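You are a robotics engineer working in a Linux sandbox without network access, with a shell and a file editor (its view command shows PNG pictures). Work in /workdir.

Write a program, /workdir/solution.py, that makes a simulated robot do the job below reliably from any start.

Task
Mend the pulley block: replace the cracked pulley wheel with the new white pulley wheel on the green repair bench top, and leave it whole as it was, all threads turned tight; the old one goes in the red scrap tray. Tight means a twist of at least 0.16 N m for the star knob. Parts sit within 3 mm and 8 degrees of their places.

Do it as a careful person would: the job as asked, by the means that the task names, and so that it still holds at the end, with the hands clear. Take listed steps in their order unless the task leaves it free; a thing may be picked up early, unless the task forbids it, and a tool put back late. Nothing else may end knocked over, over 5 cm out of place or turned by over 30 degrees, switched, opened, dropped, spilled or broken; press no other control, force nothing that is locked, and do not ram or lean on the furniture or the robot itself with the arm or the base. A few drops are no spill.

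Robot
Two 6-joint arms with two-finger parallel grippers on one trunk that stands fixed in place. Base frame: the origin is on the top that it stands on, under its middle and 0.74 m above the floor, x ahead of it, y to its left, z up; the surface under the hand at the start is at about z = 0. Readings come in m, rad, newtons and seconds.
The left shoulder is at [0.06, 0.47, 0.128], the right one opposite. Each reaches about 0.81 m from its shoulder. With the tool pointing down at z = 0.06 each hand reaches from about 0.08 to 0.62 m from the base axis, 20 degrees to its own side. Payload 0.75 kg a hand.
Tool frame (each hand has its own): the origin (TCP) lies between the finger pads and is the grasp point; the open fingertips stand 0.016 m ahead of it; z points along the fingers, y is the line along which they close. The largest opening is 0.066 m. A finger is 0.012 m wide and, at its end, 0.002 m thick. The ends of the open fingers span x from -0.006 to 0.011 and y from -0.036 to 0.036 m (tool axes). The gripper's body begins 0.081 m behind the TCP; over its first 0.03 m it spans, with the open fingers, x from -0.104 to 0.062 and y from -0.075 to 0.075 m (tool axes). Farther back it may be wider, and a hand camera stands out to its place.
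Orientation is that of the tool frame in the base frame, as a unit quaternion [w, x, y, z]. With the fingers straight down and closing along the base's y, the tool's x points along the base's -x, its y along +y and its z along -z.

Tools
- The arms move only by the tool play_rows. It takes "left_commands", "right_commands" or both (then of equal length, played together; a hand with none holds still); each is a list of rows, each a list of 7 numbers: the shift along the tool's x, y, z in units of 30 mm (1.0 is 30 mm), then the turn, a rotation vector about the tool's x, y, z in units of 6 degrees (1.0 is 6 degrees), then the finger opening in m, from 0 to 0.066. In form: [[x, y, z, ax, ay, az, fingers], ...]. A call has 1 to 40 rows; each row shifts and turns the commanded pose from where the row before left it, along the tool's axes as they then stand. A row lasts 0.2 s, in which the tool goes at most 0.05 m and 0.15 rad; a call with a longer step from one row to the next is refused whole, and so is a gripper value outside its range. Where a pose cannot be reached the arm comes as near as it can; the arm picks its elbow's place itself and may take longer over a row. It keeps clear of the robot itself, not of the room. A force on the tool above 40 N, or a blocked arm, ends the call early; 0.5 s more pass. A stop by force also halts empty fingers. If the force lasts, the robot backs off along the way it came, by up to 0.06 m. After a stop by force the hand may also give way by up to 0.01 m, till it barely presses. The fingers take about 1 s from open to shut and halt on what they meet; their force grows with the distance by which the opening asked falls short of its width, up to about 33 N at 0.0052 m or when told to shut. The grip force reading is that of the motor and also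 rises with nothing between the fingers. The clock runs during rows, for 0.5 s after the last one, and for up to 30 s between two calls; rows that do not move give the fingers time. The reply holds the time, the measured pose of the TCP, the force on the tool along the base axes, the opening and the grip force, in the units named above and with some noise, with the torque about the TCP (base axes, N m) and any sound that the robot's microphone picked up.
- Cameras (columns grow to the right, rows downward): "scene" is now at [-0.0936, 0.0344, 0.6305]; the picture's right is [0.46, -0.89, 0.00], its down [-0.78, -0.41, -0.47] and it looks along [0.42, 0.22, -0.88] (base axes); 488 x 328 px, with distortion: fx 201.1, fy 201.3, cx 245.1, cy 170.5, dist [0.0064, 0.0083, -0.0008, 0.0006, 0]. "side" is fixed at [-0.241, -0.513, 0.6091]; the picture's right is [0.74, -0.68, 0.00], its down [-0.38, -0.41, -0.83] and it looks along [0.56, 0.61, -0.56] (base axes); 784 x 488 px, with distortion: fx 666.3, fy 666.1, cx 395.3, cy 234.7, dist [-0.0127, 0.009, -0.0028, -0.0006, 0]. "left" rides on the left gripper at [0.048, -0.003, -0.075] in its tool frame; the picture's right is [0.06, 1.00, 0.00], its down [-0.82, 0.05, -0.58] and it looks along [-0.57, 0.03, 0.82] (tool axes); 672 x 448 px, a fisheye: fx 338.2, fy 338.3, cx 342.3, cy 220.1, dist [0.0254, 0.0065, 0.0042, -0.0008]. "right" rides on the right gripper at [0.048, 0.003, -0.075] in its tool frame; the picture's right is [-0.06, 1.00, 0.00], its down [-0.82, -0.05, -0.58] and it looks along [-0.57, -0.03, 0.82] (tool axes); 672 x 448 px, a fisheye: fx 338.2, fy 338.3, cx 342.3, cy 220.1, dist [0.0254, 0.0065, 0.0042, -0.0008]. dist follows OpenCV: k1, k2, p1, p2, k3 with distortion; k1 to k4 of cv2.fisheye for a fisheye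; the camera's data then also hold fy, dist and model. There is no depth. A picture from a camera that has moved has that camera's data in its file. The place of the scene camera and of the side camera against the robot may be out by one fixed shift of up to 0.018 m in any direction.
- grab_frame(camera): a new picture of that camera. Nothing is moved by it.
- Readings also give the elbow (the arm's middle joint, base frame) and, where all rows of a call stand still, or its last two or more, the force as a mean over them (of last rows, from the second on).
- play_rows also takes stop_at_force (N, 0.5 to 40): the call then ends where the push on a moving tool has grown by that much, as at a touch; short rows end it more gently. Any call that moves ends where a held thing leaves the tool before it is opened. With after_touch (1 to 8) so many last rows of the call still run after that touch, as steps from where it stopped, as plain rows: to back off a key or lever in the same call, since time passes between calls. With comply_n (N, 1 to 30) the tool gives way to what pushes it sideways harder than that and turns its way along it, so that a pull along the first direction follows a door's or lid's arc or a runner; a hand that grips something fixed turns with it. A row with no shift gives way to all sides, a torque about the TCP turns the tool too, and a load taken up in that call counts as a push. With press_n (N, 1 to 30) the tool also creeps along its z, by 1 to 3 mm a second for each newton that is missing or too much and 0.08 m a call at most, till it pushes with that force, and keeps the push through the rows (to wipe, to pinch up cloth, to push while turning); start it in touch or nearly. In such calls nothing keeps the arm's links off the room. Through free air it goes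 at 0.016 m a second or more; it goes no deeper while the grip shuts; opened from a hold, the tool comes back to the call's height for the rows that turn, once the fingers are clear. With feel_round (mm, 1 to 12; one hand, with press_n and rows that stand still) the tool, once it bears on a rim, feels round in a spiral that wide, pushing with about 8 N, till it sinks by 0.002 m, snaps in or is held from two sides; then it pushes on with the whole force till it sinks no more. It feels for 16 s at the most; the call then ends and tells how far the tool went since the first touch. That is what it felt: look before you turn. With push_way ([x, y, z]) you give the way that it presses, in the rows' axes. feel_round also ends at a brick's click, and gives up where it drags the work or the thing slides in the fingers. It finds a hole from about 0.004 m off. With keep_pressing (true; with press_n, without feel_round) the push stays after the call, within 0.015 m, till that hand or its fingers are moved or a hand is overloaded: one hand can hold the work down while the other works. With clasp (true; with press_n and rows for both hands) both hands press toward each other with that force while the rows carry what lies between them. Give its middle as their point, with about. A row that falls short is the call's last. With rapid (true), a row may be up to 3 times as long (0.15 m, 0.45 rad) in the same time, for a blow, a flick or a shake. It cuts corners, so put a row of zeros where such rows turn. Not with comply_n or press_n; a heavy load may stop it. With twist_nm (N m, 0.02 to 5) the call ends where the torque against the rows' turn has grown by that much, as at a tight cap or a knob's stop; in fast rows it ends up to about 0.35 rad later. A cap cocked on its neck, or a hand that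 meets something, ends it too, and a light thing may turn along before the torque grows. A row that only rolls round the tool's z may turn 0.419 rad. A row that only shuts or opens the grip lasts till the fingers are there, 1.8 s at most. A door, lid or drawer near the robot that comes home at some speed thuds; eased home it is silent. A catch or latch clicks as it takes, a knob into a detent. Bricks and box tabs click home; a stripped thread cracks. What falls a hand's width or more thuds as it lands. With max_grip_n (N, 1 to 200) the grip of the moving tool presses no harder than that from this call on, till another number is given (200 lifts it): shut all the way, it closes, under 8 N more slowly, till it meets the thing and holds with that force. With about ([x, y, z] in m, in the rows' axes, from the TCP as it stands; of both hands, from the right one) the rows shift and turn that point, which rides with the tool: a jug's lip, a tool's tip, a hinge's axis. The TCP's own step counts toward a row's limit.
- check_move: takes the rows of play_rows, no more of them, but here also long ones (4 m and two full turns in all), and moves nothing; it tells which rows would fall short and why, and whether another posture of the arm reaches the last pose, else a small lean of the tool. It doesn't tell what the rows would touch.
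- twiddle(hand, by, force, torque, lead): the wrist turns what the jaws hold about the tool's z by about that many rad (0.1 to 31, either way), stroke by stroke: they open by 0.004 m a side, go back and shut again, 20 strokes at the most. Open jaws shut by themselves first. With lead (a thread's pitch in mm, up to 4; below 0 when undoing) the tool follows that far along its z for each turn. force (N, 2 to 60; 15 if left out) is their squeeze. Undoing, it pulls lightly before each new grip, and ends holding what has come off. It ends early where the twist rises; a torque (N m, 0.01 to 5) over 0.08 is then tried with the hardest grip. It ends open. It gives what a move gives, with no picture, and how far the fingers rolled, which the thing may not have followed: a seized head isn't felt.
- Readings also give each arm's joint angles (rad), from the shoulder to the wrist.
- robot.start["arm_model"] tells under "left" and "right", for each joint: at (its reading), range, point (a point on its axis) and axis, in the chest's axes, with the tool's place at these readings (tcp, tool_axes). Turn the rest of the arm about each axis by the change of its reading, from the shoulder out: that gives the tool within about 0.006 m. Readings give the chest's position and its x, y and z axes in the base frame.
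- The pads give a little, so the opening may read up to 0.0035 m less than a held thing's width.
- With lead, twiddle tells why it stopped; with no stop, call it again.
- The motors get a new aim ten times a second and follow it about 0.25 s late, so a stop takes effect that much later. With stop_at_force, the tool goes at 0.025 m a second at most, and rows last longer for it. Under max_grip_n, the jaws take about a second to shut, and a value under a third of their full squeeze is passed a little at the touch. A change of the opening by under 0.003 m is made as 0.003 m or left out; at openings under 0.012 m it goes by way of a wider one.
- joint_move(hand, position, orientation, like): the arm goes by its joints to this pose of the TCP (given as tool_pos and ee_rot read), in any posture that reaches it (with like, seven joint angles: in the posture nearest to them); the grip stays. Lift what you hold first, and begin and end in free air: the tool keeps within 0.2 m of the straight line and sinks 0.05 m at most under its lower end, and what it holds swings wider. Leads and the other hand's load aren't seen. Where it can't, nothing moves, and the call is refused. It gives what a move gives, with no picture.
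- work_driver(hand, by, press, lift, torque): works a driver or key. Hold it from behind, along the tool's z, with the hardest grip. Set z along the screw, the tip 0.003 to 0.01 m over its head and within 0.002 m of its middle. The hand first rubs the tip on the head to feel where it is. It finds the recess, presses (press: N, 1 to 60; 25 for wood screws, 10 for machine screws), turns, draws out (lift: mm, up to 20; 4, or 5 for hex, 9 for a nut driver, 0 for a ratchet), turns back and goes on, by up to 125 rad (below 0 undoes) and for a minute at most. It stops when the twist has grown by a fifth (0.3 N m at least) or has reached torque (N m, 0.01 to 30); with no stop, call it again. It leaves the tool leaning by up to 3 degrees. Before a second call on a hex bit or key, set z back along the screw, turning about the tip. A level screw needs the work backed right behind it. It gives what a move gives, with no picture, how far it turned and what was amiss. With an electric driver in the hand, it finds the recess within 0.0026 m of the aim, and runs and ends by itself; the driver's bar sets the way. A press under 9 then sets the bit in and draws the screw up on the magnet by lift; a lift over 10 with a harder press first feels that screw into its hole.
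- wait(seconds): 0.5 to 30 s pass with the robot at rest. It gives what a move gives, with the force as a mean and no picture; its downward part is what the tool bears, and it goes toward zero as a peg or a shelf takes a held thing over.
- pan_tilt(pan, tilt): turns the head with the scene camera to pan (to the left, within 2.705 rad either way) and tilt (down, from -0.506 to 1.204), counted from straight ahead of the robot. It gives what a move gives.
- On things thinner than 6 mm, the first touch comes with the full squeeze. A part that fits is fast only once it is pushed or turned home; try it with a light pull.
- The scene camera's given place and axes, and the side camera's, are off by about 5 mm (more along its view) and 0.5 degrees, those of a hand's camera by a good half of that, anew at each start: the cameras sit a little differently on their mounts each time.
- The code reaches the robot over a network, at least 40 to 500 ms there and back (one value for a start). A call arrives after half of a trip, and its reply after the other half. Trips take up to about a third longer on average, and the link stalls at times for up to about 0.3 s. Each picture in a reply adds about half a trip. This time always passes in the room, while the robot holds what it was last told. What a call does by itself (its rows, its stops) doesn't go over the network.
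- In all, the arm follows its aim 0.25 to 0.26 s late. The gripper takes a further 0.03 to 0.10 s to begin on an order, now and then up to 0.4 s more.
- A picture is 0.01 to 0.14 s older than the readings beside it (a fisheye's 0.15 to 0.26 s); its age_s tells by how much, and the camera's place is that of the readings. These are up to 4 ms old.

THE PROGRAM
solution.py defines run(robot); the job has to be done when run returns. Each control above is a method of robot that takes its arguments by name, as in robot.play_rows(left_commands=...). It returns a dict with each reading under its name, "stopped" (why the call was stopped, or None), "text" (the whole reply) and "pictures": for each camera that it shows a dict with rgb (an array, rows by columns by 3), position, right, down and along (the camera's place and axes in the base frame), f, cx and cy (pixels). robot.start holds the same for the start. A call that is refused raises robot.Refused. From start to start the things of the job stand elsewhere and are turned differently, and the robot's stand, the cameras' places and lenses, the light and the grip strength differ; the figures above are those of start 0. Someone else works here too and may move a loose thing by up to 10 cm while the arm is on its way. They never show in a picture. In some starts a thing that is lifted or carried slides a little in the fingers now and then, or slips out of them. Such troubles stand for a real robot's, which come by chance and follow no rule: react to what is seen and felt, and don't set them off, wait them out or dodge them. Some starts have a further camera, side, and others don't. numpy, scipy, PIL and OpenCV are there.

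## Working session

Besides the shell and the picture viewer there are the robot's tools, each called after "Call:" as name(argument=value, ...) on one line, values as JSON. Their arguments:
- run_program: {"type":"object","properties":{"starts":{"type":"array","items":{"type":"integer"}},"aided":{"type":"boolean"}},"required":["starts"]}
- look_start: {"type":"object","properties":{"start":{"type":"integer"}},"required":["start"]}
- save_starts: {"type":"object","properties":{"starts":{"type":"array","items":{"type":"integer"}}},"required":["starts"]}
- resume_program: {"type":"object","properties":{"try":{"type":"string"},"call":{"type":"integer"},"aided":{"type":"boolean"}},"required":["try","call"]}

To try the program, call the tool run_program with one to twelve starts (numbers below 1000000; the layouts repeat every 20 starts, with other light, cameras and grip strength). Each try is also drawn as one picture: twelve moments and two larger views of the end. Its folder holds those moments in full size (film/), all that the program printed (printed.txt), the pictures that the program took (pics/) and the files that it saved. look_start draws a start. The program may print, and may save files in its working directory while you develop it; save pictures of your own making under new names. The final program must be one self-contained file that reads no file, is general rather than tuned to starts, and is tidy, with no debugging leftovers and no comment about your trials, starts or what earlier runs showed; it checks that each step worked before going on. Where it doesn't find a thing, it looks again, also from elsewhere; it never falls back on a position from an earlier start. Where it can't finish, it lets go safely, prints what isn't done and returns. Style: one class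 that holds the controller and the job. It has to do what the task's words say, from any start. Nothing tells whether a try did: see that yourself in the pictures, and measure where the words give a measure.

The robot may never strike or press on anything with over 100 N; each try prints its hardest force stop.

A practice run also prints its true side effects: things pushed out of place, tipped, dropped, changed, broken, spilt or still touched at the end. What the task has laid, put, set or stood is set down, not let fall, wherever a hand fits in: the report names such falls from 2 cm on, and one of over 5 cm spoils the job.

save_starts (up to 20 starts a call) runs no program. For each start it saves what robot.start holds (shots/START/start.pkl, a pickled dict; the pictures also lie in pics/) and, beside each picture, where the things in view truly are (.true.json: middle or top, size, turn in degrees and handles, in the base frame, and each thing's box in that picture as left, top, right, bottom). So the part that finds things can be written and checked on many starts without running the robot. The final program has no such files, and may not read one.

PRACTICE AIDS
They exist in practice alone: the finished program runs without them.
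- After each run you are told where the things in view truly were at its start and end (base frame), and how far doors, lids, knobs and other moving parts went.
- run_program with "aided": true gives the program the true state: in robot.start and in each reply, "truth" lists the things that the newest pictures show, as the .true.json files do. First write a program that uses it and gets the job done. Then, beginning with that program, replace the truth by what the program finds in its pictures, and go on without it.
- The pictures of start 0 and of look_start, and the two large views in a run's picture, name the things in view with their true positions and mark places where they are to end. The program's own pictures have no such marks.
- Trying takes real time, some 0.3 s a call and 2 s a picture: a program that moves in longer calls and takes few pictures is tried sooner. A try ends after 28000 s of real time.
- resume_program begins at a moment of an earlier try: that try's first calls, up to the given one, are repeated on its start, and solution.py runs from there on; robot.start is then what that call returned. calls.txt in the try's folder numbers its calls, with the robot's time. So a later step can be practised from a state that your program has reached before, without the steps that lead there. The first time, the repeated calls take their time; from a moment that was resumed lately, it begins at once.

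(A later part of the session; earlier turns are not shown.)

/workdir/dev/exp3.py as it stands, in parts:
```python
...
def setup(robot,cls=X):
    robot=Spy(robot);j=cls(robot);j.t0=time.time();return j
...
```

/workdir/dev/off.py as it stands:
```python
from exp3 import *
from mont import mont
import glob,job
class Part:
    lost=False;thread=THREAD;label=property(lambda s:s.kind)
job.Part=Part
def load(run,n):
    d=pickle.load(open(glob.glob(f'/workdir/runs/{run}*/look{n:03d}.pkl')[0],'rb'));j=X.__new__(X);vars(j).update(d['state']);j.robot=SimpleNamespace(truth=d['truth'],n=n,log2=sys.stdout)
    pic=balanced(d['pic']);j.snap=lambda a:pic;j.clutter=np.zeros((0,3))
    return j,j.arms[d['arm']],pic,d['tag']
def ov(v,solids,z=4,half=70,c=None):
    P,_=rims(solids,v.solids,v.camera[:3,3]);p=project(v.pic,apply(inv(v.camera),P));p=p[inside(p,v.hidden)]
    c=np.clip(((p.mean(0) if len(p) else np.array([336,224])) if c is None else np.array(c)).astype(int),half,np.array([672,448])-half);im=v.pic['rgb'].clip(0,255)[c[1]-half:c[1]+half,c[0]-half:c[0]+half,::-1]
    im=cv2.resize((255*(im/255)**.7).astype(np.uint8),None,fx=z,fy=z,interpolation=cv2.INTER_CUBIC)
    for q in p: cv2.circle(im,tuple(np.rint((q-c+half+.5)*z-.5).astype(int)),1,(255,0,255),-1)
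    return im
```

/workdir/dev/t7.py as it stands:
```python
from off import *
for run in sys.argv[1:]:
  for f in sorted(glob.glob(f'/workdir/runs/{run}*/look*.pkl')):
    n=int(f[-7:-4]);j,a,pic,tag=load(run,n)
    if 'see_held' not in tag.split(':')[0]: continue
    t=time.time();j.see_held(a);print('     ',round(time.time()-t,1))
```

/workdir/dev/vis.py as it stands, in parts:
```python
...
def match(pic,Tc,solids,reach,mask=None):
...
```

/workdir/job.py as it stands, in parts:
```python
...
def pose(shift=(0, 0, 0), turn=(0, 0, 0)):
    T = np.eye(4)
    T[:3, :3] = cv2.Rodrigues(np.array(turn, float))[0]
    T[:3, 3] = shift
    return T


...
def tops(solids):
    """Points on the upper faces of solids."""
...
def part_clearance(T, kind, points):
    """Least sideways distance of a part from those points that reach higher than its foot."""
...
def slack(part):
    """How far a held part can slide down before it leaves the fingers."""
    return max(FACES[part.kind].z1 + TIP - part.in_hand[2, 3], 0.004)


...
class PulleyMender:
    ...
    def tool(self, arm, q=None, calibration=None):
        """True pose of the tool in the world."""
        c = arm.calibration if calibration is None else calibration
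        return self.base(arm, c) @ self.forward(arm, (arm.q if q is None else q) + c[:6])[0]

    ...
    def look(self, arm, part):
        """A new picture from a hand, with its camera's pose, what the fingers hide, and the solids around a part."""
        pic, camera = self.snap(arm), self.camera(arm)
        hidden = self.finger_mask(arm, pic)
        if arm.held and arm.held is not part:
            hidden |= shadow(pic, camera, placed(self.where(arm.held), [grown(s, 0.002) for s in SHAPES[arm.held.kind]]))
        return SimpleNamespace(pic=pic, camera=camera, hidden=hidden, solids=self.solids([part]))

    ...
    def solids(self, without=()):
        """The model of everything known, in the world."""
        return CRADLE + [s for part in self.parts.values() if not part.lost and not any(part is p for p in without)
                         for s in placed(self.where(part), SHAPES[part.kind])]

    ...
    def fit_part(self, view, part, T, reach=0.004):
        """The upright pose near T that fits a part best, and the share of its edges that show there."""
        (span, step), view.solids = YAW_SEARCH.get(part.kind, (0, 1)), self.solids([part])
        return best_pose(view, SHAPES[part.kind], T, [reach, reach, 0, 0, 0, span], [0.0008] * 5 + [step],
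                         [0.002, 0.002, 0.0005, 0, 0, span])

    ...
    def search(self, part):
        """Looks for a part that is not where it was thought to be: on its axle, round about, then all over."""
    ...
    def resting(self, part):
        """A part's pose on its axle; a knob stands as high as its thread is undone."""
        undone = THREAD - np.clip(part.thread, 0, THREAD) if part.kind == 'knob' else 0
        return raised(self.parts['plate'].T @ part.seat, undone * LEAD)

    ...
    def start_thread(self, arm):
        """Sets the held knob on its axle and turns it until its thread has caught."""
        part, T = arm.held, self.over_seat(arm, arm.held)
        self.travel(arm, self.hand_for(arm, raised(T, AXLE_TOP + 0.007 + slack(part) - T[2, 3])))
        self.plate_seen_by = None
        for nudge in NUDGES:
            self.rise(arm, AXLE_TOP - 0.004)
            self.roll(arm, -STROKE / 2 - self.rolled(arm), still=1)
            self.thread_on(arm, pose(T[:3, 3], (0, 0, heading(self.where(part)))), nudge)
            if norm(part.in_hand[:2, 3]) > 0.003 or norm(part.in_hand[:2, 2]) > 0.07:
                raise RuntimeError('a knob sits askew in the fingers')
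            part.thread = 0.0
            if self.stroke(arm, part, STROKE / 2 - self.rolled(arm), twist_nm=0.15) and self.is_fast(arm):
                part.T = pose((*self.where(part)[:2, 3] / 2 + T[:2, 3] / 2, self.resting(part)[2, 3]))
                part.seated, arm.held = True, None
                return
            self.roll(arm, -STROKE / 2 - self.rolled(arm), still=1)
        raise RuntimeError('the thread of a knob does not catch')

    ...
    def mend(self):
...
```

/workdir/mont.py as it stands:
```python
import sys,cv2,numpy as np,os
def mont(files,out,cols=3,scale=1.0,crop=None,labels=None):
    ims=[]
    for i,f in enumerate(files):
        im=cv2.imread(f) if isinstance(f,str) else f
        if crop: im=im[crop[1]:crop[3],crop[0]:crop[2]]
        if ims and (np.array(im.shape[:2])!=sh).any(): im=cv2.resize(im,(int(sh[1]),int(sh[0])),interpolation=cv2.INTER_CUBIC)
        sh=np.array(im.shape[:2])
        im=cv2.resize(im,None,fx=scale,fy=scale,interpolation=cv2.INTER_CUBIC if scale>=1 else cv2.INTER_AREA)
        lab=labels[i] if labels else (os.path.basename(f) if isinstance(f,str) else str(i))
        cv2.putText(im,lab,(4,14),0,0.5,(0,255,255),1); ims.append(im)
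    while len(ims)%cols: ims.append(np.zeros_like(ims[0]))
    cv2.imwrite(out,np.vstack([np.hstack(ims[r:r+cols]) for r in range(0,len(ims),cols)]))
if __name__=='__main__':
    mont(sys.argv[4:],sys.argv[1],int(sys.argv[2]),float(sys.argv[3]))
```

```bash
cd /workdir/dev && sed -i "s/not in tag.split(':')\[0\]/not in tag/" t7.py && python3 t7.py 014 | paste - - | cut -c1-200
```

```text
  51 held knob [-0.33 -0.   39.12] change [ -0.98  -0.   -14.77  -0.     1.44  13.95] foot [-113.02   -7.4    25.19] [0.74, 0.78]	      0.9
  55 held knob [-0.53  0.05 38.81] change [ -0.78   0.05 -14.46   0.     2.58   4.26] foot [-113.89   -7.02   24.71] [0.73, 0.75]	      0.9
  57 held knob [-0.22  0.12 38.43] change [ -1.08   0.12 -14.08  -0.     2.89   0.57] foot [-174.19   29.28   26.55] [0.64, 0.76]	      0.9
  59 held knob [-0.51  0.07 38.74] change [ -0.8    0.07 -14.39   0.     2.42   0.9 ] foot [-197.38   90.08   26.64] [0.69, 0.78]	      1.0
  63 held knob [ 0.37  0.09 35.65] change [ -1.67   0.09 -11.3   -0.     2.55   3.51] foot [-197.29   91.2    27.2 ] [0.65, 0.77]	      1.0
  99 held knob [-1.66  0.06 25.57] change [ 0.38  0.06 -0.58 -0.    2.23 -3.14] foot [-99.08  78.01  38.46] [0.64, 0.76]	      0.9
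  114 held washer [ 2.96  0.05 17.63] change [ 1.11  0.05 -0.05  0.    1.08 -0.  ] foot [-63.82 149.64  40.34] [1.0]	      0.1
  129 held washer [ 4.    0.08 17.72] change [-0.16  0.08 -0.07 -0.    1.45  0.  ] foot [ 67.85 149.81  39.84] [0.94]	      0.1
  145 held cover [ 5.    0.04 18.32] change [-0.51  0.04  0.42 -0.   -1.1  -0.12] foot [113.76   8.31  35.61] [0.85]	      0.1
  160 held spacer [ 3.61  0.06 17.94] change [ 0.56  0.06  0.   -0.    0.19  0.  ] foot [  7.05 173.61  40.8 ] [0.99]	      0.1
  179 held cracked wheel [ 3.06  0.08 17.69] change [ 1.25  0.08  0.38 -0.   -5.07 -0.  ] foot [-100.69 -195.88   42.59] [0.97]	      0.1
  196 held new wheel [ 4.47  0.08 16.98] change [ 0.    0.08  0.7  -0.   -0.55 -0.  ] foot [  0.18 -41.45  94.18] [0.96]	      0.1
  200 held new wheel [ 4.47  0.09 16.99] change [-0.    0.   -0.01 -0.    0.12 -0.  ] foot [  0.3  -43.37  77.  ] [0.95]	      0.1
  216 held spacer [ 4.8   0.11 18.14] change [ 0.45  0.11 -0.09 -0.    1.4   0.  ] foot [  0.9  -42.58  89.82] [0.9]	      0.1
  221 held spacer [ 4.7   0.09 18.38] change [ 0.08 -0.03 -0.19 -0.    1.64  0.  ] foot [  0.71 -42.92  76.99] [0.97]	      0.1
  236 held cover [ 4.78  0.03 18.85] change [ 0.16  0.03 -0.28 -0.    0.27 -0.64] foot [-0.06 -0.71 93.56] [0.84]	      0.1
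  240 held cover [ 4.86  0.03 18.82] change [-0.08 -0.    0.03 -0.    0.14  0.08] foot [-0.17  0.66 75.87] [0.84]	      0.1
  253 held washer [ 5.03  0.06 18.41] change [ 0.14  0.06  0.07  0.    2.91 -0.  ] foot [ -0.88 -41.67  91.59] [0.95]	      0.1
  260 held washer [ 5.07  0.05 18.33] change [-0.04 -0.01  0.09  0.    2.35 -0.  ] foot [  0.15 -42.4   75.91] [0.93]	      0.1
  274 held washer [ 4.2   0.05 18.23] change [ 0.42  0.05 -0.52  0.    1.54 -0.  ] foot [ 0.91 43.15 94.29] [0.94]	      0.1
  278 held washer [ 4.21  0.06 18.18] change [-0.02  0.01  0.07  0.    1.94 -0.  ] foot [ 0.64 42.47 77.07] [0.9]	      0.1
  293 held knob [ 1.76 -0.03 23.98] change [-0.3  -0.03  0.65  0.    0.53  6.36] foot [  0.35 -44.48  91.43] [0.58, 0.44]	      0.9
  337 held knob [ 1.32  0.01 23.36] change [-1.48  0.01  0.31  0.   -0.04  6.91] foot [ 1.76 41.21 94.36] [0.58, 0.44]	      1.0
```

```bash
cd /workdir && python3 - <<'E'
s=open('job.py').read()
a='''            if norm(part.in_hand[:2, 3]) > 0.003 or norm(part.in_hand[:2, 2]) > 0.07:
'''
b='''            if norm(part.in_hand[:2, 3]) > 0.003 or norm(part.in_hand[:2, 2]) > 0.07 or slack(part) < 0.011:
'''
assert a in s
open('job.py','w').write(s.replace(a,b))
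E
mkdir -p frozen && cp job.py dev/exp3.py frozen/ && cat > solution.py <<'E'
import sys; sys.path[:0]=['/workdir/frozen']
import job
sys.path[1:1]=['/workdir/dev']
from exp3 import *
def run(robot):
    j=setup(robot);j.mend();print('end',j.robot.n,round(time.time()-j.t0))
E
```

```text
(no output)
```

Call:
run_program(starts=[33,31,24], aided=true)

```text
start 33: the program ran to its end; ended at 818 s after 372 calls; force stops 0; side effects: none; picture: runs/015_start33/film.png
truly, at the start (base frame, m): white pulley wheel middle [0.25, 0.0, 0.037], turned -90.0 degrees; white pulley wheel middle [0.125, 0.037, 0.009], turned 129.0 degrees; cover plate middle [0.25, -0.043, 0.058], turned -90.0 degrees; thick washer middle [0.25, 0.0, 0.066], turned -90.0 degrees; thick washer middle [0.25, -0.086, 0.066], turned -90.0 degrees; star knob middle [0.25, 0.0, 0.084], turned -90.0 degrees; star knob middle [0.25, -0.086, 0.084], turned -90.0 degrees; cracked pulley wheel middle [0.25, -0.085, 0.037], turned -90.0 degrees; red scrap tray top [0.286, -0.265, 0.004], turned -80.0 degrees; axle plate middle [0.25, -0.043, 0.047], turned -90.0 degrees; tap body middle [0.318, -0.412, 0.032], turned -90.0 degrees; tap body middle [0.318, -0.492, 0.032], turned -90.0 degrees; valve stem middle [0.23, -0.388, 0.041], turned -90.0 degrees; valve stem middle [0.23, -0.433, 0.041], turned -90.0 degrees; pulley leaflet middle [0.558, -0.109, 0.133], turned -87.0 degrees; red scrap tray middle [0.286, -0.265, 0.016], turned -80.0 degrees
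truly, at the end (base frame, m): white pulley wheel middle [0.25, 0.0, 0.037], turned -90.0 degrees; white pulley wheel middle [0.25, -0.086, 0.037], turned 174.0 degrees; cover plate middle [0.25, -0.043, 0.058], turned -90.0 degrees; thick washer middle [0.25, 0.0, 0.066], turned -77.0 degrees; thick washer middle [0.25, -0.086, 0.066], turned -150.0 degrees; star knob middle [0.25, 0.0, 0.084], turned 163.0 degrees; star knob middle [0.25, -0.086, 0.084], turned 163.0 degrees; cracked pulley wheel middle [0.284, -0.266, 0.013], turned -135.0 degrees; red scrap tray top [0.286, -0.265, 0.004], turned -80.0 degrees; tap body middle [0.318, -0.412, 0.032], turned -90.0 degrees; valve stem middle [0.23, -0.388, 0.041], turned -90.0 degrees; valve stem middle [0.23, -0.433, 0.041], turned -90.0 degrees; black gasket middle [0.23, -0.474, 0.039], turned -90.0 degrees; tap body middle [0.318, -0.492, 0.032], turned -90.0 degrees; black gasket middle [0.23, -0.516, 0.039], turned -90.0 degrees; red scrap tray middle [0.286, -0.265, 0.016], turned -80.0 degrees
truly, parts that move: yellow welcome box lid flap turns from 90 (shut) to 0 (open) degrees: 0 at the start, 0 to 0 on the way, 0 at the end; yellow welcome box right lid wing turns from 90 (shut) to 0 (open) degrees: 0 at the start, 0 to 0 on the way, 0 at the end
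end 372 1291

start 31: the program ran to its end; ended at 849 s after 458 calls; force stops 0; side effects: none; picture: runs/015_start31/film.png
truly, at the start (base frame, m): white pulley wheel middle [0.25, 0.151, 0.037], turned -90.0 degrees; white pulley wheel middle [0.132, 0.271, 0.009], turned 166.0 degrees; cover plate middle [0.25, 0.108, 0.058], turned -90.0 degrees; thick washer middle [0.25, 0.151, 0.066], turned -90.0 degrees; thick washer middle [0.25, 0.065, 0.066], turned -90.0 degrees; star knob middle [0.25, 0.151, 0.084], turned -90.0 degrees; star knob middle [0.25, 0.065, 0.084], turned -90.0 degrees; cracked pulley wheel middle [0.25, 0.065, 0.037], turned -90.0 degrees; red scrap tray top [0.303, -0.102, 0.004], turned -100.0 degrees; red scrap tray middle [0.303, -0.102, 0.016], turned -100.0 degrees; pulley leaflet middle [0.553, 0.007, 0.133], turned -104.0 degrees; axle plate middle [0.25, 0.108, 0.047], turned -90.0 degrees; tap body middle [0.318, -0.262, 0.032], turned -90.0 degrees; valve stem middle [0.23, -0.237, 0.041], turned -90.0 degrees; valve stem middle [0.23, -0.282, 0.041], turned -90.0 degrees; tap body middle [0.318, -0.342, 0.032], turned -90.0 degrees
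truly, at the end (base frame, m): white pulley wheel middle [0.25, 0.151, 0.037], turned -90.0 degrees; white pulley wheel middle [0.25, 0.065, 0.037], turned 153.0 degrees; cover plate middle [0.25, 0.108, 0.058], turned -90.0 degrees; thick washer middle [0.25, 0.151, 0.066], turned -136.0 degrees; thick washer middle [0.25, 0.065, 0.066], turned -76.0 degrees; star knob middle [0.25, 0.151, 0.084], turned 160.0 degrees; star knob middle [0.25, 0.065, 0.084], turned 149.0 degrees; cracked pulley wheel middle [0.302, -0.102, 0.013], turned -75.0 degrees; red scrap tray top [0.303, -0.102, 0.004], turned -100.0 degrees; black gasket middle [0.23, -0.366, 0.039], turned -90.0 degrees; black gasket middle [0.23, -0.324, 0.039], turned -90.0 degrees; tap body middle [0.318, -0.342, 0.032], turned -90.0 degrees; valve stem middle [0.23, -0.282, 0.041], turned -90.0 degrees; tap body middle [0.318, -0.262, 0.032], turned -90.0 degrees; valve stem middle [0.23, -0.237, 0.041], turned -90.0 degrees; axle plate middle [0.25, 0.108, 0.047], turned -90.0 degrees
Trying again, because the cover slipped out of the fingers.
end 458 1307

start 24: the program ran to its end; ended at 824 s after 395 calls; force stops 0; side effects: none; picture: runs/015_start24/film.png
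truly, at the start (base frame, m): white pulley wheel middle [0.25, 0.05, 0.037], turned -90.0 degrees; white pulley wheel middle [0.231, 0.201, 0.009], turned -165.0 degrees; cover plate middle [0.25, 0.007, 0.058], turned -90.0 degrees; thick washer middle [0.25, 0.05, 0.066], turned -90.0 degrees; thick washer middle [0.25, -0.036, 0.066], turned -90.0 degrees; star knob middle [0.25, 0.05, 0.084], turned -90.0 degrees; star knob middle [0.25, -0.036, 0.084], turned -90.0 degrees; cracked pulley wheel middle [0.25, -0.035, 0.037], turned -90.0 degrees; red scrap tray top [0.32, -0.211, 0.004], turned -119.0 degrees; axle plate middle [0.25, 0.007, 0.047], turned -90.0 degrees; red scrap tray middle [0.32, -0.211, 0.016], turned -119.0 degrees; valve stem middle [0.23, -0.338, 0.041], turned -90.0 degrees; tap body middle [0.318, -0.362, 0.032], turned -90.0 degrees; pulley leaflet middle [0.622, 0.015, 0.133], turned -89.0 degrees; valve stem middle [0.23, -0.383, 0.041], turned -90.0 degrees; black gasket middle [0.23, -0.424, 0.039], turned -90.0 degrees
truly, at the end (base frame, m): white pulley wheel middle [0.25, 0.051, 0.037], turned -90.0 degrees; white pulley wheel middle [0.25, -0.035, 0.037], turned 158.0 degrees; cover plate middle [0.25, 0.009, 0.058], turned -90.0 degrees; thick washer middle [0.251, 0.051, 0.066], turned -150.0 degrees; thick washer middle [0.25, -0.035, 0.066], turned -75.0 degrees; star knob middle [0.25, 0.051, 0.084], turned -157.0 degrees; star knob middle [0.25, -0.035, 0.084], turned 86.0 degrees; cracked pulley wheel middle [0.318, -0.214, 0.013], turned -135.0 degrees; red scrap tray top [0.32, -0.211, 0.004], turned -119.0 degrees; black gasket middle [0.23, -0.424, 0.039], turned -90.0 degrees; valve stem middle [0.23,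 -0.383, 0.041], turned -90.0 degrees; tap body middle [0.318, -0.362, 0.032], turned -90.0 degrees; valve stem middle [0.23, -0.338, 0.041], turned -90.0 degrees; tap body middle [0.318, -0.442, 0.032], turned -90.0 degrees; black gasket middle [0.23, -0.466, 0.039], turned -90.0 degrees; red scrap tray middle [0.32, -0.211, 0.016], turned -119.0 degrees
truly, parts that move: yellow welcome box lid flap turns from 90 (shut) to 0 (open) degrees: 0 at the start, 0 to 0 on the way, 0 at the end
Trying again, because a knob is not seen in its place.
end 395 1282
```

```bash
cd /workdir; grep -n -B8 -A40 "LOST" runs/015_start31/log.txt | cut -c1-200; echo ------; grep -n -B25 -A40 "FREE HANDS" runs/015_start24/log.txt | cut -c1-200
```

```text
93-  229 threaded 4.6 [0. 0.] tcp [ -0.08 -47.3   94.98] w 0.0195 F [2.9, -7.1, -0.2] q6 -0.45
94-  230 held spacer [ 3.54  0.12 17.73] change [ 0.09 -0.01 -0.14 -0.    0.27  0.  ] foot [  0.   -43.81  77.24] [0.9]
95-  233 set down -0.9 tcp [  0.13 -48.07  62.87] w 0.0195 F [2.3, -5.5, 0.7] q6 -0.45
96-  237 plate [0.24 0.1  4.03] [0.79]
97-  237 seat share [0.54]
98-  237 CHECKPOINT 9 put_back ['spacer'] clock 471.3 wall 702
99-  239 locate cover True [113.49 -10.03  -0.19] change [ 0.08 -0.26  0.06  1.89] [0.8, 0.8, 0.43, 0.64]
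100-  243 gripped cover [ 4.38  0.   17.79] tcp [113.35 -14.39  17.61] w 0.0317 F [0.6, -0.7, 0.3] q6 -0.69
101:  244 LOST cover [62.25 -7.05 60.15] stopped in row 6 (left hand): the held thing left the tool; the commanded pose is now the measured one
102-  244 FREE HANDS
103-  247 SEARCH cover
104-  249 locate cover True [ 84.79 -10.32  -0.12] change [  22.54   -3.27   -0.12 1601.09] [0.0, 0.64, 0.42, 0.33]
105-  251 plate [ 0.46 -0.11  0.86] [0.79]
106-  253 locate cover True [ 84.77 -10.09   0.03] change [-0.02  0.24  0.15  0.91] [0.82, 0.82, 0.48, 0.66]
107-  268 gripped cover [ 3.79  0.   18.78] tcp [ 85.42 -13.73  18.84] w 0.0317 F [3.8, -5.2, 0.0] q6 -0.61
108-  270 held cover [ 3.16  0.03 19.15] change [ 0.63  0.03 -0.37  0.    4.26 -0.65] foot [ 1.47  0.04 95.58] [0.75, 0.78]
109-  281 threaded 1.8 [0. 0.] tcp [ 0.89 -2.81 99.35] w 0.0315 F [1.2, -0.5, 1.3] q6 -0.5
110-  282 held cover [ 2.33  0.04 19.27] change [ 0.83  0.01 -0.12  0.    3.75 -0.07] foot [ 1.07 -0.7  80.05] [0.79, 0.79]
111-  285 held cover [ 3.19  0.04 19.16] change [-0.86 -0.    0.1  -0.   -3.08 -0.03] foot [ 0.1   2.63 94.68] [0.78, 0.78]
112-  289 threaded 1.5 [0.  1.5] tcp [ 1.11 -2.74 99.67] w 0.0315 F [0.3, 2.0, 1.9] q6 -0.5
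113-  290 held cover [ 2.32  0.04 19.27] change [ 0.87  0.   -0.1   0.    3.35  0.17] foot [ 1.3  -0.75 80.37] [0.8]
114-  293 held cover [ 3.19  0.04 19.16] change [-0.88  0.    0.1  -0.   -3.46 -0.32] foot [ 0.72 -0.73 93.71] [0.79, 0.79]
115-  298 threaded 1.0 [ 0.  -1.5] tcp [  0.37  -3.94 100.21] w 0.0315 F [-4.7, 10.7, 5.4] q6 -0.49
116-  299 held cover [ 2.56  0.03 19.26] change [ 0.64 -0.01 -0.1   0.    4.53  0.25] foot [ 0.43 -1.57 80.92] [0.78, 0.76]
117-  301 held cover [ 3.22  0.03 19.15] change [-0.66  0.01  0.11 -0.   -1.64  0.13] foot [ 0.8  -0.45 93.67] [0.78, 0.77]
118-  307 threaded 4.1 [1.5 0. ] tcp [ 0.98 -2.97 97.05] w 0.0315 F [0.4, 0.0, 0.7] q6 -0.5
119-  308 held cover [ 3.26  0.04 19.17] change [-0.04  0.01 -0.02 -0.   -1.27 -0.18] foot [ 1.03  0.03 77.83] [0.78, 0.79]
120-  310 set down 0.3 tcp [ 0.92 -3.55 73.49] w 0.0315 F [-0.3, 0.1, 3.9] q6 -0.5
121-  314 plate [ 0.45 -0.4  -0.59] [0.62]
122-  314 seat share [0.95]
123-  314 CHECKPOINT 10 put_back ['cover'] clock 569.0 wall 831
124-  316 locate washer True [ 78.88 137.26  -0.02] change [ 0.17  0.39 -0.15  2.4 ] [0.61, 0.62, 0.0, 0.0]
125-  320 gripped washer [ 3.75  0.   17.28] tcp [ 82.12 134.75  17.27] w 0.0255 F [-2.9, 1.0, 1.3] q6 0.41
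126-  323 held washer [ 3.2   0.06 18.45] change [ 0.55  0.06 -1.16  0.    0.63 -0.  ] foot [  2.22 -45.54  96.36] [0.95]
127-  328 threaded -0.0 [0. 0.] tcp [  1.2  -47.84 100.5 ] w 0.0255 F [0.7, 0.4, 2.2] q6 -0.45
128-  329 held washer [ 3.23  0.05 18.37] change [-0.03 -0.01  0.08  0.    1.18 -0.  ] foot [  1.38 -44.86  82.09] [0.87]
129-  332 held washer [ 3.18  0.06 18.46] change [ 0.05  0.02 -0.09  0.    0.22 -0.  ] foot [ -0.05 -41.91  95.63] [0.99]
130-  340 threaded 5.0 [0.  1.5] tcp [ -0.07 -45.46  95.44] w 0.0255 F [1.9, -3.4, 2.8] q6 -0.45
131-  341 held washer [ 3.25  0.06 18.34] change [-0.06 -0.    0.12  0.    1.43 -0.  ] foot [  0.06 -42.39  77.08] [0.93]
132-  343 set down 0.6 tcp [  0.07 -45.37  80.99] w 0.0255 F [0.6, 0.1, 1.8] q6 -0.45
133-  347 plate [ 0.17 -0.65 -1.9 ] [0.49]
134-  347 seat share [0.91]
135-  347 CHECKPOINT 11 put_back ['washer'] clock 610.9 wall 895
136-  349 locate washer True [-27.63 172.98  -0.28] change [-0.15 -0.03 -0.2  -0.  ] [0.85, 0.85, 0.27, 0.0]
137-  353 gripped washer [ 4.54  0.   19.  ] tcp [-25.58 168.68  18.74] w 0.0255 F [1.1, -0.6, 0.7] q6 0.06
138-  355 held washer [ 4.25  0.05 19.18] change [ 0.29  0.05 -0.19  0.    0.87 -0.  ] foot [ 0.04 42.47 94.84] [0.96]
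139-  360 threaded 5.7 [0. 0.] tcp [ 0.05 38.07 95.45] w 0.0255 F [1.1, 0.4, 1.7] q6 -0.55
140-  361 held washer [ 4.25  0.06 19.18] change [-0.    0.01  0.    0.    1.46 -0.  ] foot [ 0.14 42.33 76.27] [0.92]
141-  364 set down -0.6 tcp [ 0.05 38.66 80.56] w 0.0255 F [-2.2, 3.2, 7.7] q6 -0.55
------
149-  335 locate knob True [75.42 99.73 -0.04] change [  5.5  -59.52  -0.04 520.46] [0.0, 0.75, 0.0]
150-  337 locate knob True [75.1  99.53 -0.47] change [ -0.32  -0.2   -0.43 -18.01] [0.72, 0.72]
151-  341 gripped knob [-0.83  0.   24.4 ] tcp [75.69 99.99 23.93] w 0.0347 F [3.3, -4.3, 0.1] q6 -1.72
152-  344 held knob [-0.35  0.15 24.6 ] change [-0.48  0.15 -0.21 -0.    0.9   4.79] foot [ -0.42  45.19 104.74] [0.57, 0.64]
153-  351 threaded 2.7 [0. 0.] tcp [  0.2   43.47 103.88] w 0.0346 F [-0.5, -0.5, 9.2] q6 2.61
154-  352 stroke 5.23 True turns 0.83 off [-74.6  -55.91  78.68] w 0.0346 Fz 10.1 Tz 0.02
155-  353 pull error 4.2 F -13.9
156-  354 pull error -0.2 F -0.3
157-  354 fast True
158-  356 stroke 5.23 True turns 1.66 off [-1.49  0.04 -0.1 ] w 0.0347 Fz 0.6 Tz 0.05
159-  358 stroke 5.24 True turns 2.49 off [-0.31 -0.4   0.36] w 0.0347 Fz 1.0 Tz 0.05
160-  360 stroke 5.24 True turns 3.32 off [-0.24 -0.73  0.04] w 0.0348 Fz -1.0 Tz 0.08
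161-  362 stroke 5.25 True turns 4.16 off [-0.23 -0.32  0.37] w 0.0348 Fz 1.0 Tz 0.04
162-  364 stroke 5.25 True turns 4.99 off [ 0.02 -0.54  0.48] w 0.0347 Fz 0.5 Tz 0.01
163-  366 stroke 5.24 True turns 5.82 off [-0.7  -0.09  0.79] w 0.0347 Fz 0.5 Tz 0.06
164-  368 stroke 0.05 True turns 5.83 off [ 0.41 -1.06  1.07] w 0.0348 Fz 3.7 Tz 0.03
165-  369 stroke 0.20 True turns 5.86 off [ 0.09 -1.19  1.07] w 0.0348 Fz 0.2 Tz 0.05
166-  370 stroke 0.20 True turns 5.89 off [-0.03 -1.05  1.06] w 0.0348 Fz 1.6 Tz 0.06
167-  371 stroke 0.20 True turns 5.92 off [-0.18 -1.1   1.  ] w 0.0348 Fz 4.5 Tz 0.07
168-  372 stroke 0.20 True turns 5.95 off [-0.27 -1.03  0.94] w 0.0348 Fz 3.1 Tz 0.18
169-  373 stroke 0.05 True turns 5.96 off [-0.18 -1.06  1.19] w 0.0348 Fz 3.3 Tz 0.24
170-  374 stroke 0.04 True turns 5.97 off [-0.24 -1.05  1.18] w 0.0348 Fz 2.5 Tz 0.27
171-  375 stroke 0.04 True turns 5.97 off [-0.3  -1.01  1.13] w 0.0348 Fz 1.6 Tz 0.27
172-  376 stroke 0.04 True turns 5.98 off [-0.27 -0.99  1.07] w 0.0348 Fz 3.6 Tz 0.33
173-  380 locate knob False [-0.11 43.94 71.  ] change [0. 0. 0. 0.] [0.5]
174:  380 FREE HANDS
175-  385 locate knob True [ 0.37 43.35 70.42] change [ 0.21 -1.24 -0.58 13.02] [0.75]
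176-  389 stroke 0.05 False turns 6.05 off [-0.06 -0.19  0.5 ] w 0.0348 Fz -0.1 Tz 0.02
177-  390 stroke 0.20 True turns 6.07 off [ 0.05 -0.12  0.49] w 0.0348 Fz 0.5 Tz 0.47
178-  394 locate knob True [ 0.35 43.24 70.63] change [-0.03 -0.1  -0.37 20.16] [0.73]
179-  394 CHECKPOINT 14 put_back ['knob'] clock 817.8 wall 1277
```

View /workdir/runs/015_start31/film.png

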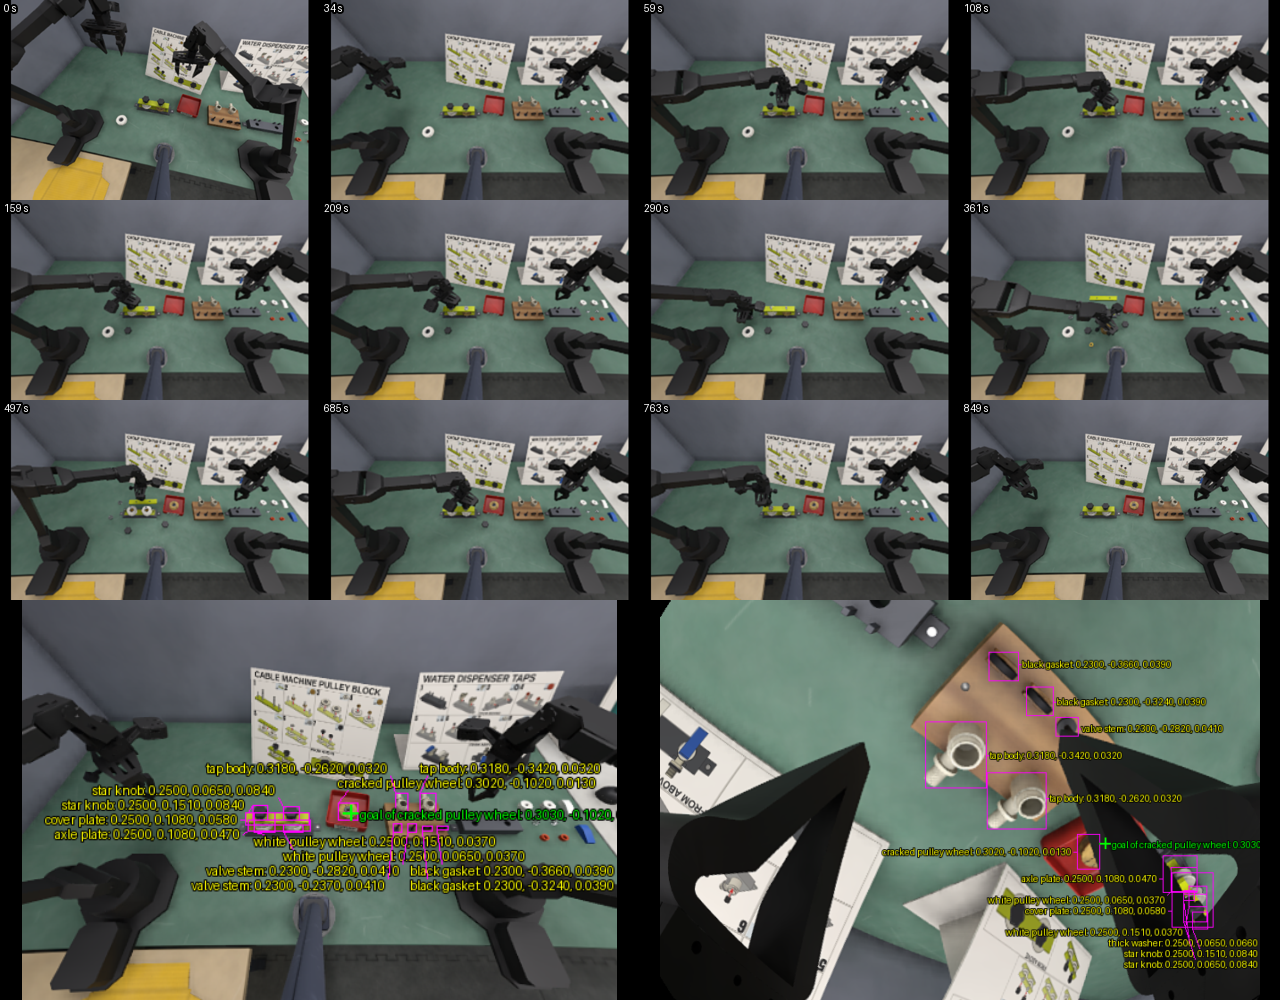

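```bash
cd /workdir/dev && cat jd.py; python3 jd.py 015_start31 238 270 | cut -c1-230; sed -n 243,247p ../runs/015_start31/texts.txt | cut -c1-600
```

```text
import sys,pickle,glob
from dbg import *
def recs(run):
    f=open(glob.glob(f'/workdir/runs/{run}_*/joints.pkl')[0],'rb');out=[]
    while True:
        try: out.append(pickle.load(f))
        except EOFError: return out
def arms(run):
    return pickle.load(open(sorted(glob.glob(f'/workdir/runs/{run}_*/state*.pkl'))[0],'rb'))['arms']
if __name__=='__main__':
    R=recs(sys.argv[1]);a,b=int(sys.argv[2]),int(sys.argv[3])
    np.set_printoptions(precision=1,suppress=True,linewidth=250)
    for r in R:
        if a<=r['n']<=b:
            c=r['path'][-1] if r['path'] else r['c0']
            if c is None: continue
            print(r['n'],r['arm'][0],r['tag'][:26].ljust(26),len(r['path']),r['still'],'dq',(r['q']-r['q0'])[[1,2,4]]*1e3,'c-q',(c-r['q'])*1e3,'lead',r['lead'][:,1]*1e3,r['lead'][:,2]*1e3,'z %.1f'%(r['tool'][2,3]*1e3),'F',r['F'])
243 play_rows {'max_grip_n': 20} t=480.3 stopped=None []
244 play_rows {} t=482.9 stopped=stopped in row 6 (left hand): the held thing left the tool; the commanded pose is now the measured one ['stopped in row 6 (left hand): the held thing left the tool; the commanded pose is now the measured one']
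245 play_rows {} t=484.0 stopped=None []
246 play_rows {} t=486.0 stopped=None []
247 play_rows {} t=487.1 stopped=None []Traceback (most recent call last):
  File "/workdir/dev/jd.py", line 11, in <module>
    R=recs(sys.argv[1]);a,b=int(sys.argv[2]),int(sys.argv[3])
  File "/workdir/dev/jd.py", line 4, in recs
    f=open(glob.glob(f'/workdir/runs/{run}_*/joints.pkl')[0],'rb');out=[]
           ~~~~~~~~~~~~~~~~~~~~~~~~~~~~~~~~~~~~~~~~~~~~~~^^^
IndexError: list index out of range
```

```bash
cd /workdir && grep -h "locate\|seat share" runs/015_*/log.txt | awk '{print}' | sed 's/\[ *[-0-9. ]*\] change//' | cut -c1-150 | sort -k3,4 -s | awk '{printf "%s\n",$0}' | sed 's/  */ /g' | column -c 220; grep -h "held" runs/015_*/log.txt | sed 's/  */ /g' | sort -k3,3 -s | cut -c1-130 | column -c 270
```

```text
bash: column: command not found
bash: column: command not found
```

```bash
cd /workdir/dev && sed -i 's/{run}_\*/{run}*/g' jd.py && python3 jd.py 015_start31 238 262 | cut -c1-200
```

```text
238 l play:move:travel           9 2 dq [166.5 -90.6 -61.1] c-q [ -2.4 -19.8  19.8  -3.8 -13.9   2.1] lead [-36.8 -10.3] [-11.    3.3] z 58.7 F [1.2, -1.0, 1.1]
240 l play:move:settle           1 1 dq [ 28.3  35.1 -63.6] c-q [  3.  -18.3  19.5  -4.8 -14.9  11.8] lead [-41.5 -16.2] [-5.8 11.2] z 35.1 F [0.3, -1.3, 2.1]
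241 l play:move:lower_round      2 2 dq [ 21.3  17.9 -38.9] c-q [  1.8 -18.8  20.6  -4.3 -15.6  11.8] lead [-41.6 -16.7] [-5.5 13.2] z 19.8 F [0.1, -0.6, 2.1]
242 l play:move:settle           1 1 dq [-0.3  7.1 -9.1] c-q [ -1.3 -29.   15.9  -3.4 -10.1  10.6] lead [-41.6 -17.1] [-5.3 14.5] z 18.0 F [2.8, -2.5, 0.6]
243 l play:grip:close_on         1 1 dq [-0.1  1.5 -0.4] c-q [ -1.  -29.2   3.4  -1.7  -3.9   4.3] lead [-41.6 -17. ] [-4.8 14.7] z 17.6 F [0.6, -0.7, 0.3]
244 l play:move:travel           11 2 dq [-183.    93.6   90.9] c-q [ 115.9 -193.7  123.    -1.3   34.5  127.6] lead [-41.6 -17. ] [-4.8 14.7] z 77.9 F [-1.8, 2.5, -0.9]
245 l play:grip:free_hands       1 1 dq [-3.7 -1.8  4. ] c-q [  0.  -22.7   2.7  -1.1  -5.9   1. ] lead [-39.2 -13.5] [-7.3  9.1] z 80.1 F [-0.3, 0.4, -3.0]
246 l play:move:rise             5 2 dq [ -75.3 -115.2  165.2] c-q [  0.7 -14.2  -6.4  -1.9   2.9   1.9] lead [-39.2 -13.6] [-7.3  9.2] z 147.6 F [0.6, -1.3, -3.5]
247 r play:grip:free_hands       1 1 dq [-0.  -0.1 -2.4] c-q [ 1.6 -2.4 -4.7  1.1  1.3  1.7] lead [-9.1  4.2] [-12.8   3.2] z 201.1 F [0.6, -0.3, 1.9]
248 l play:move:travel           8 2 dq [-129.    85.6   50.6] c-q [ -4.7 -12.1   3.4   0.8  -3.8   0.6] lead [-35.9 -13.4] [-7.2  9.4] z 178.3 F [2.8, -6.6, 1.5]
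250 l play:move:travel           8 2 dq [  26.1  165.7 -195.2] c-q [ 0.7 16.  -1.9  2.3  0.2 -6.3] lead [-31.7 -11. ] [-8.1  6.4] z 119.0 F [0.7, -0.8, 2.1]
252 l play:move:travel           9 2 dq [ 231.8 -172.4  -59.3] c-q [-1.2  8.6  2.6 -3.9  0.9  0.2] lead [-32.3  -7.8] [-10.6   2.8] z 66.1 F [-0.6, -0.4, 2.2]
254 l play:move:settle           2 1 dq [ 33.3  29.2 -63.1] c-q [ 3.1  9.3  5.3 -4.7  0.5  3.7] lead [-33.9 -12.2] [-6.1 11.2] z 42.5 F [0.9, -0.9, 1.6]
255 l play:move:settle           1 1 dq [ 3.7 -3.6  5.6] c-q [ 3.   7.5 -8.4 -3.8  6.  -0.4] lead [-33.7 -10.2] [-6.2 10.9] z 41.7 F [-4.2, 5.3, 0.2]
256 l play:move:settle           1 1 dq [ 0.6 -1.4  1.2] c-q [ 2.9  8.4 -7.2 -2.8  5.3 -0.4] lead [-33.5  -8.8] [-6.3 10.9] z 41.9 F [-2.5, 3.8, 0.0]
257 l play:move:settle           1 1 dq [ 6.2 -0.1  7.4] c-q [ 2.1  3.5  2.3 -2.1 -1.8 -2.4] lead [-33.4  -7.5] [-6.3 10.9] z 39.0 F [-3.2, 5.7, -0.1]
258 l play:move:lower_round      2 2 dq [ 20.2  19.3 -45.6] c-q [ 1.7  6.6  7.2 -0.8 -6.4 -0.3] lead [-33.2  -6.7] [-6.3 10.7] z 24.3 F [0.2, -1.0, 0.6]
259 l play:move:settle           1 1 dq [ 3.3 -5.8 -3.3] c-q [-0.5  5.7 -3.1 -1.6 -5.7 -0.6] lead [-33.1  -5.8] [-6.3 10.3] z 24.3 F [-2.8, 3.5, 1.1]
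260 l play:move:settle           1 1 dq [0.7 7.5 3.5] c-q [ 2.1  5.6  6.1 -1.1  2.  -0.5] lead [-33.1  -5.2] [-5.8 10.5] z 22.0 F [0.7, 1.5, 1.5]
261 l play:move:settle           1 1 dq [ 0.1 -5.1 -2.9] c-q [ 1.8  6.1 -5.1 -1.7 -6.3 -1. ] lead [-32.9  -4.6] [-6.  10.1] z 23.3 F [-3.8, 4.3, 1.1]
262 l play:move:settle           1 1 dq [-0.   0.1 -1.9] c-q [ 1.7  6.7  2.  -2.5  6.8 -2.7] lead [-33.1  -4. ] [-5.8 10.3] z 23.3 F [1.1, 0.1, 1.1]
```

```bash
cd /workdir && cat > dev/sm.py <<'E'
import sys,re,glob,collections
for run in sys.argv[1:]:
  for d in sorted(glob.glob(f'/workdir/runs/{run}*')):
    S=collections.defaultdict(list);odd=[];L=open(d+'/log.txt').read().split('\n');tq=[];last=None
    for l in L:
        m=re.match(r'\s*(\d+) (locate|held) ([a-z ]+?) (True |False )?\[(.*?)\] change \[(.*?)\].*\[(.*)\]$',l)
        if m:
            n,k,p,ok,pos,ch,sh=m.groups();sh=[float(x) for x in sh.split(',') if x.strip()] or [0];ch=[float(x) for x in ch.split()]
            S[k[0]+':'+p].append(max(sh) if k=='locate' else sh[0])
            if ok=='False ' or max(map(abs,ch[:3]))>(9 if k=='locate' else 2.5) or k=='held' and abs(ch[4])>30: odd.append(l)
        m=re.match(r'\s*(\d+) (plate|seat share) .*?\[?([\d.]+)\]$',l)
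        if m: S[m[2]].append(float(m[3]))
        if re.search('LOST|FREE|SEARCH|NOT BARE|block \w+ False|False turns',l) or 'threaded' in l and '[0. 0.]' not in l: odd.append(l)
        if 'Tz' in l: last=l.split()[-1]
        if 'CHECKPOINT' in l and 'put_back' in l and 'knob' in l: tq.append(last)
    print('==',d.split('/')[-1],[l for l in L if 'CHECK' in l][-1:],'tight',tq)
    print('   ',' '.join(f'{k} {min(v):.2f}' for k,v in sorted(S.items())))
    for l in odd: print(re.sub(' +',' ',l)[:150])
E
python3 dev/sm.py 015
```

```text
== 015_start24 ["  394 CHECKPOINT 14 put_back ['knob'] clock 817.8 wall 1277"] tight ['0.32', '0.47']
    h:cover 0.81 h:cracked wheel 0.97 h:knob 0.57 h:new wheel 0.96 h:spacer 0.77 h:washer 0.88 l:cover 0.86 l:cracked wheel 0.89 l:knob 0.26 l:new wheel 0.96 l:spacer 0.64 l:tray 0.73 l:washer 0.76 plate 0.26 seat share 0.57
 333 locate knob False [ 69.92 159.25 -0.39] change [0. 0. 0. 0.] [0.0, 0.0, 0.26]
 333 SEARCH knob
 335 locate knob True [75.42 99.73 -0.04] change [ 5.5 -59.52 -0.04 520.46] [0.0, 0.75, 0.0]
 380 locate knob False [-0.11 43.94 71. ] change [0. 0. 0. 0.] [0.5]
 380 FREE HANDS
 389 stroke 0.05 False turns 6.05 off [-0.06 -0.19 0.5 ] w 0.0348 Fz -0.1 Tz 0.02
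== 015_start31 ["  457 CHECKPOINT 14 put_back ['knob'] clock 844.1 wall 1302"] tight ['0.31', '0.31']
    h:cover 0.75 h:cracked wheel 0.97 h:knob 0.60 h:new wheel 0.95 h:spacer 0.81 h:washer 0.87 l:cover 0.64 l:cracked wheel 0.86 l:knob 0.51 l:new wheel 0.93 l:spacer 0.89 l:tray 0.77 l:washer 0.54 plate 0.28 seat share 0.54
 82 held knob [ 0.11 0.05 27.37] change [-0.31 0.05 -2.93 0. -0.06 5.33] foot [ -80.2 -147.98 31.45] [0.65, 0.77]
 244 LOST cover [62.25 -7.05 60.15] stopped in row 6 (left hand): the held thing left the tool; the commanded pose is now the measured one
 244 FREE HANDS
 247 SEARCH cover
 249 locate cover True [ 84.79 -10.32 -0.12] change [ 22.54 -3.27 -0.12 1601.09] [0.0, 0.64, 0.42, 0.33]
 289 threaded 1.5 [0. 1.5] tcp [ 1.11 -2.74 99.67] w 0.0315 F [0.3, 2.0, 1.9] q6 -0.5
 298 threaded 1.0 [ 0. -1.5] tcp [ 0.37 -3.94 100.21] w 0.0315 F [-4.7, 10.7, 5.4] q6 -0.49
 307 threaded 4.1 [1.5 0. ] tcp [ 0.98 -2.97 97.05] w 0.0315 F [0.4, 0.0, 0.7] q6 -0.5
 340 threaded 5.0 [0. 1.5] tcp [ -0.07 -45.46 95.44] w 0.0255 F [1.9, -3.4, 2.8] q6 -0.45
== 015_start33 ["  371 CHECKPOINT 14 put_back ['knob'] clock 811.6 wall 1286"] tight ['0.33', '0.34']
    h:cover 0.84 h:cracked wheel 0.96 h:knob 0.63 h:new wheel 0.92 h:spacer 0.72 h:washer 0.65 l:cover 0.84 l:cracked wheel 0.93 l:knob 0.57 l:new wheel 0.95 l:spacer 0.69 l:tray 0.80 l:washer 0.72 plate 0.54 seat share 0.45/workdir/dev/sm.py:13: SyntaxWarning: invalid escape sequence '\w'
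  if re.search('LOST|FREE|SEARCH|NOT BARE|block \w+ False|False turns',l) or 'threaded' in l and '[0. 0.]' not in l: odd.append(l)
```

```bash
cd /workdir/dev && sed -i "s/re.search('LOST/re.search(r'LOST/" sm.py && cat > t8.py <<'E'
from off import *
import collections,copy
A=collections.defaultdict(list)
for run in ['015_start24','015_start31','015_start33','014']:
  for f in sorted(glob.glob(f'/workdir/runs/{run}*/look*.pkl')):
    n=int(f[-7:-4]);j,a,pic,tag=load(run,n)
    if 'see_plate' in tag:
        end=int(np.sign(j.tool(a)[1,3]))
        # parts of this axle that are absent, lowest first
        st=[j.parts['new wheel'] if end==j.end else None,j.parts['spacer',end],j.parts['cover'],j.parts['washer',end],j.parts['knob',end]]
        if j.parts['wheel',j.end].seated: st[0]=None
        for p in st:
            if p is not None and not p.seated:
                v=j.look(a,p);A['absent seat '+p.kind].append(j.fit_part(v,p,j.resting(p),0.002)[1]);break
        top=[p for p in st if p is not None and p.seated]
        if top: p=top[-1];v=j.look(a,p);A['present seat '+p.kind].append(j.fit_part(v,p,j.resting(p),0.002)[1])
    elif 'locate' in tag:
        c=j.tool(a)[:3,3]
        for kind in('knob','washer','spacer','wheel'):
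            p=SimpleNamespace(kind=kind,lost=False);v=j.look(a,p)
            for d in [(0,0),(.03,.03),(-.03,.03),(.03,-.03),(-.03,-.03)]:
                T=pose((c[0]+d[0],c[1]+d[1],0))
                if part_clearance(T,kind,tops(j.solids()))>0.0: A['absent bench '+kind].append(j.fit_part(v,p,T)[1])
for k,v in sorted(A.items()): v=np.sort(v);print(k,len(v),v[:8] if 'present' in k else v[-8:])
E
python3 t8.py
```

```text
absent bench knob 163 [0.12 0.14 0.14 0.16 0.16 0.16 0.17 0.18]
absent bench spacer 228 [0.06 0.08 0.08 0.09 0.09 0.13 0.14 0.15]
absent bench washer 217 [0.07 0.08 0.09 0.1  0.1  0.11 0.11 0.11]
absent bench wheel 45 [0.   0.   0.04 0.05 0.05 0.06 0.06 0.07]
absent seat cover 9 [0.19 0.2  0.23 0.23 0.23 0.24 0.26 0.31]
absent seat knob 20 [0.21 0.21 0.22 0.22 0.22 0.22 0.22 0.23]
absent seat spacer 8 [0.42 0.49 0.5  0.5  0.51 0.52 0.52 0.53]
absent seat washer 8 [0.09 0.11 0.12 0.13 0.14 0.14 0.16 0.19]
absent seat wheel 4 [0.11 0.11 0.12 0.12]
present seat cover 8 [0.89 0.9  0.92 0.93 0.93 0.97 0.97 0.99]
present seat spacer 9 [0.44 0.55 0.59 0.59 0.59 0.62 0.63 0.63]
present seat washer 20 [0.59 0.6  0.71 0.74 0.77 0.91 0.91 0.91]
present seat wheel 4 [0.89 0.89 0.89 0.9 ]
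```

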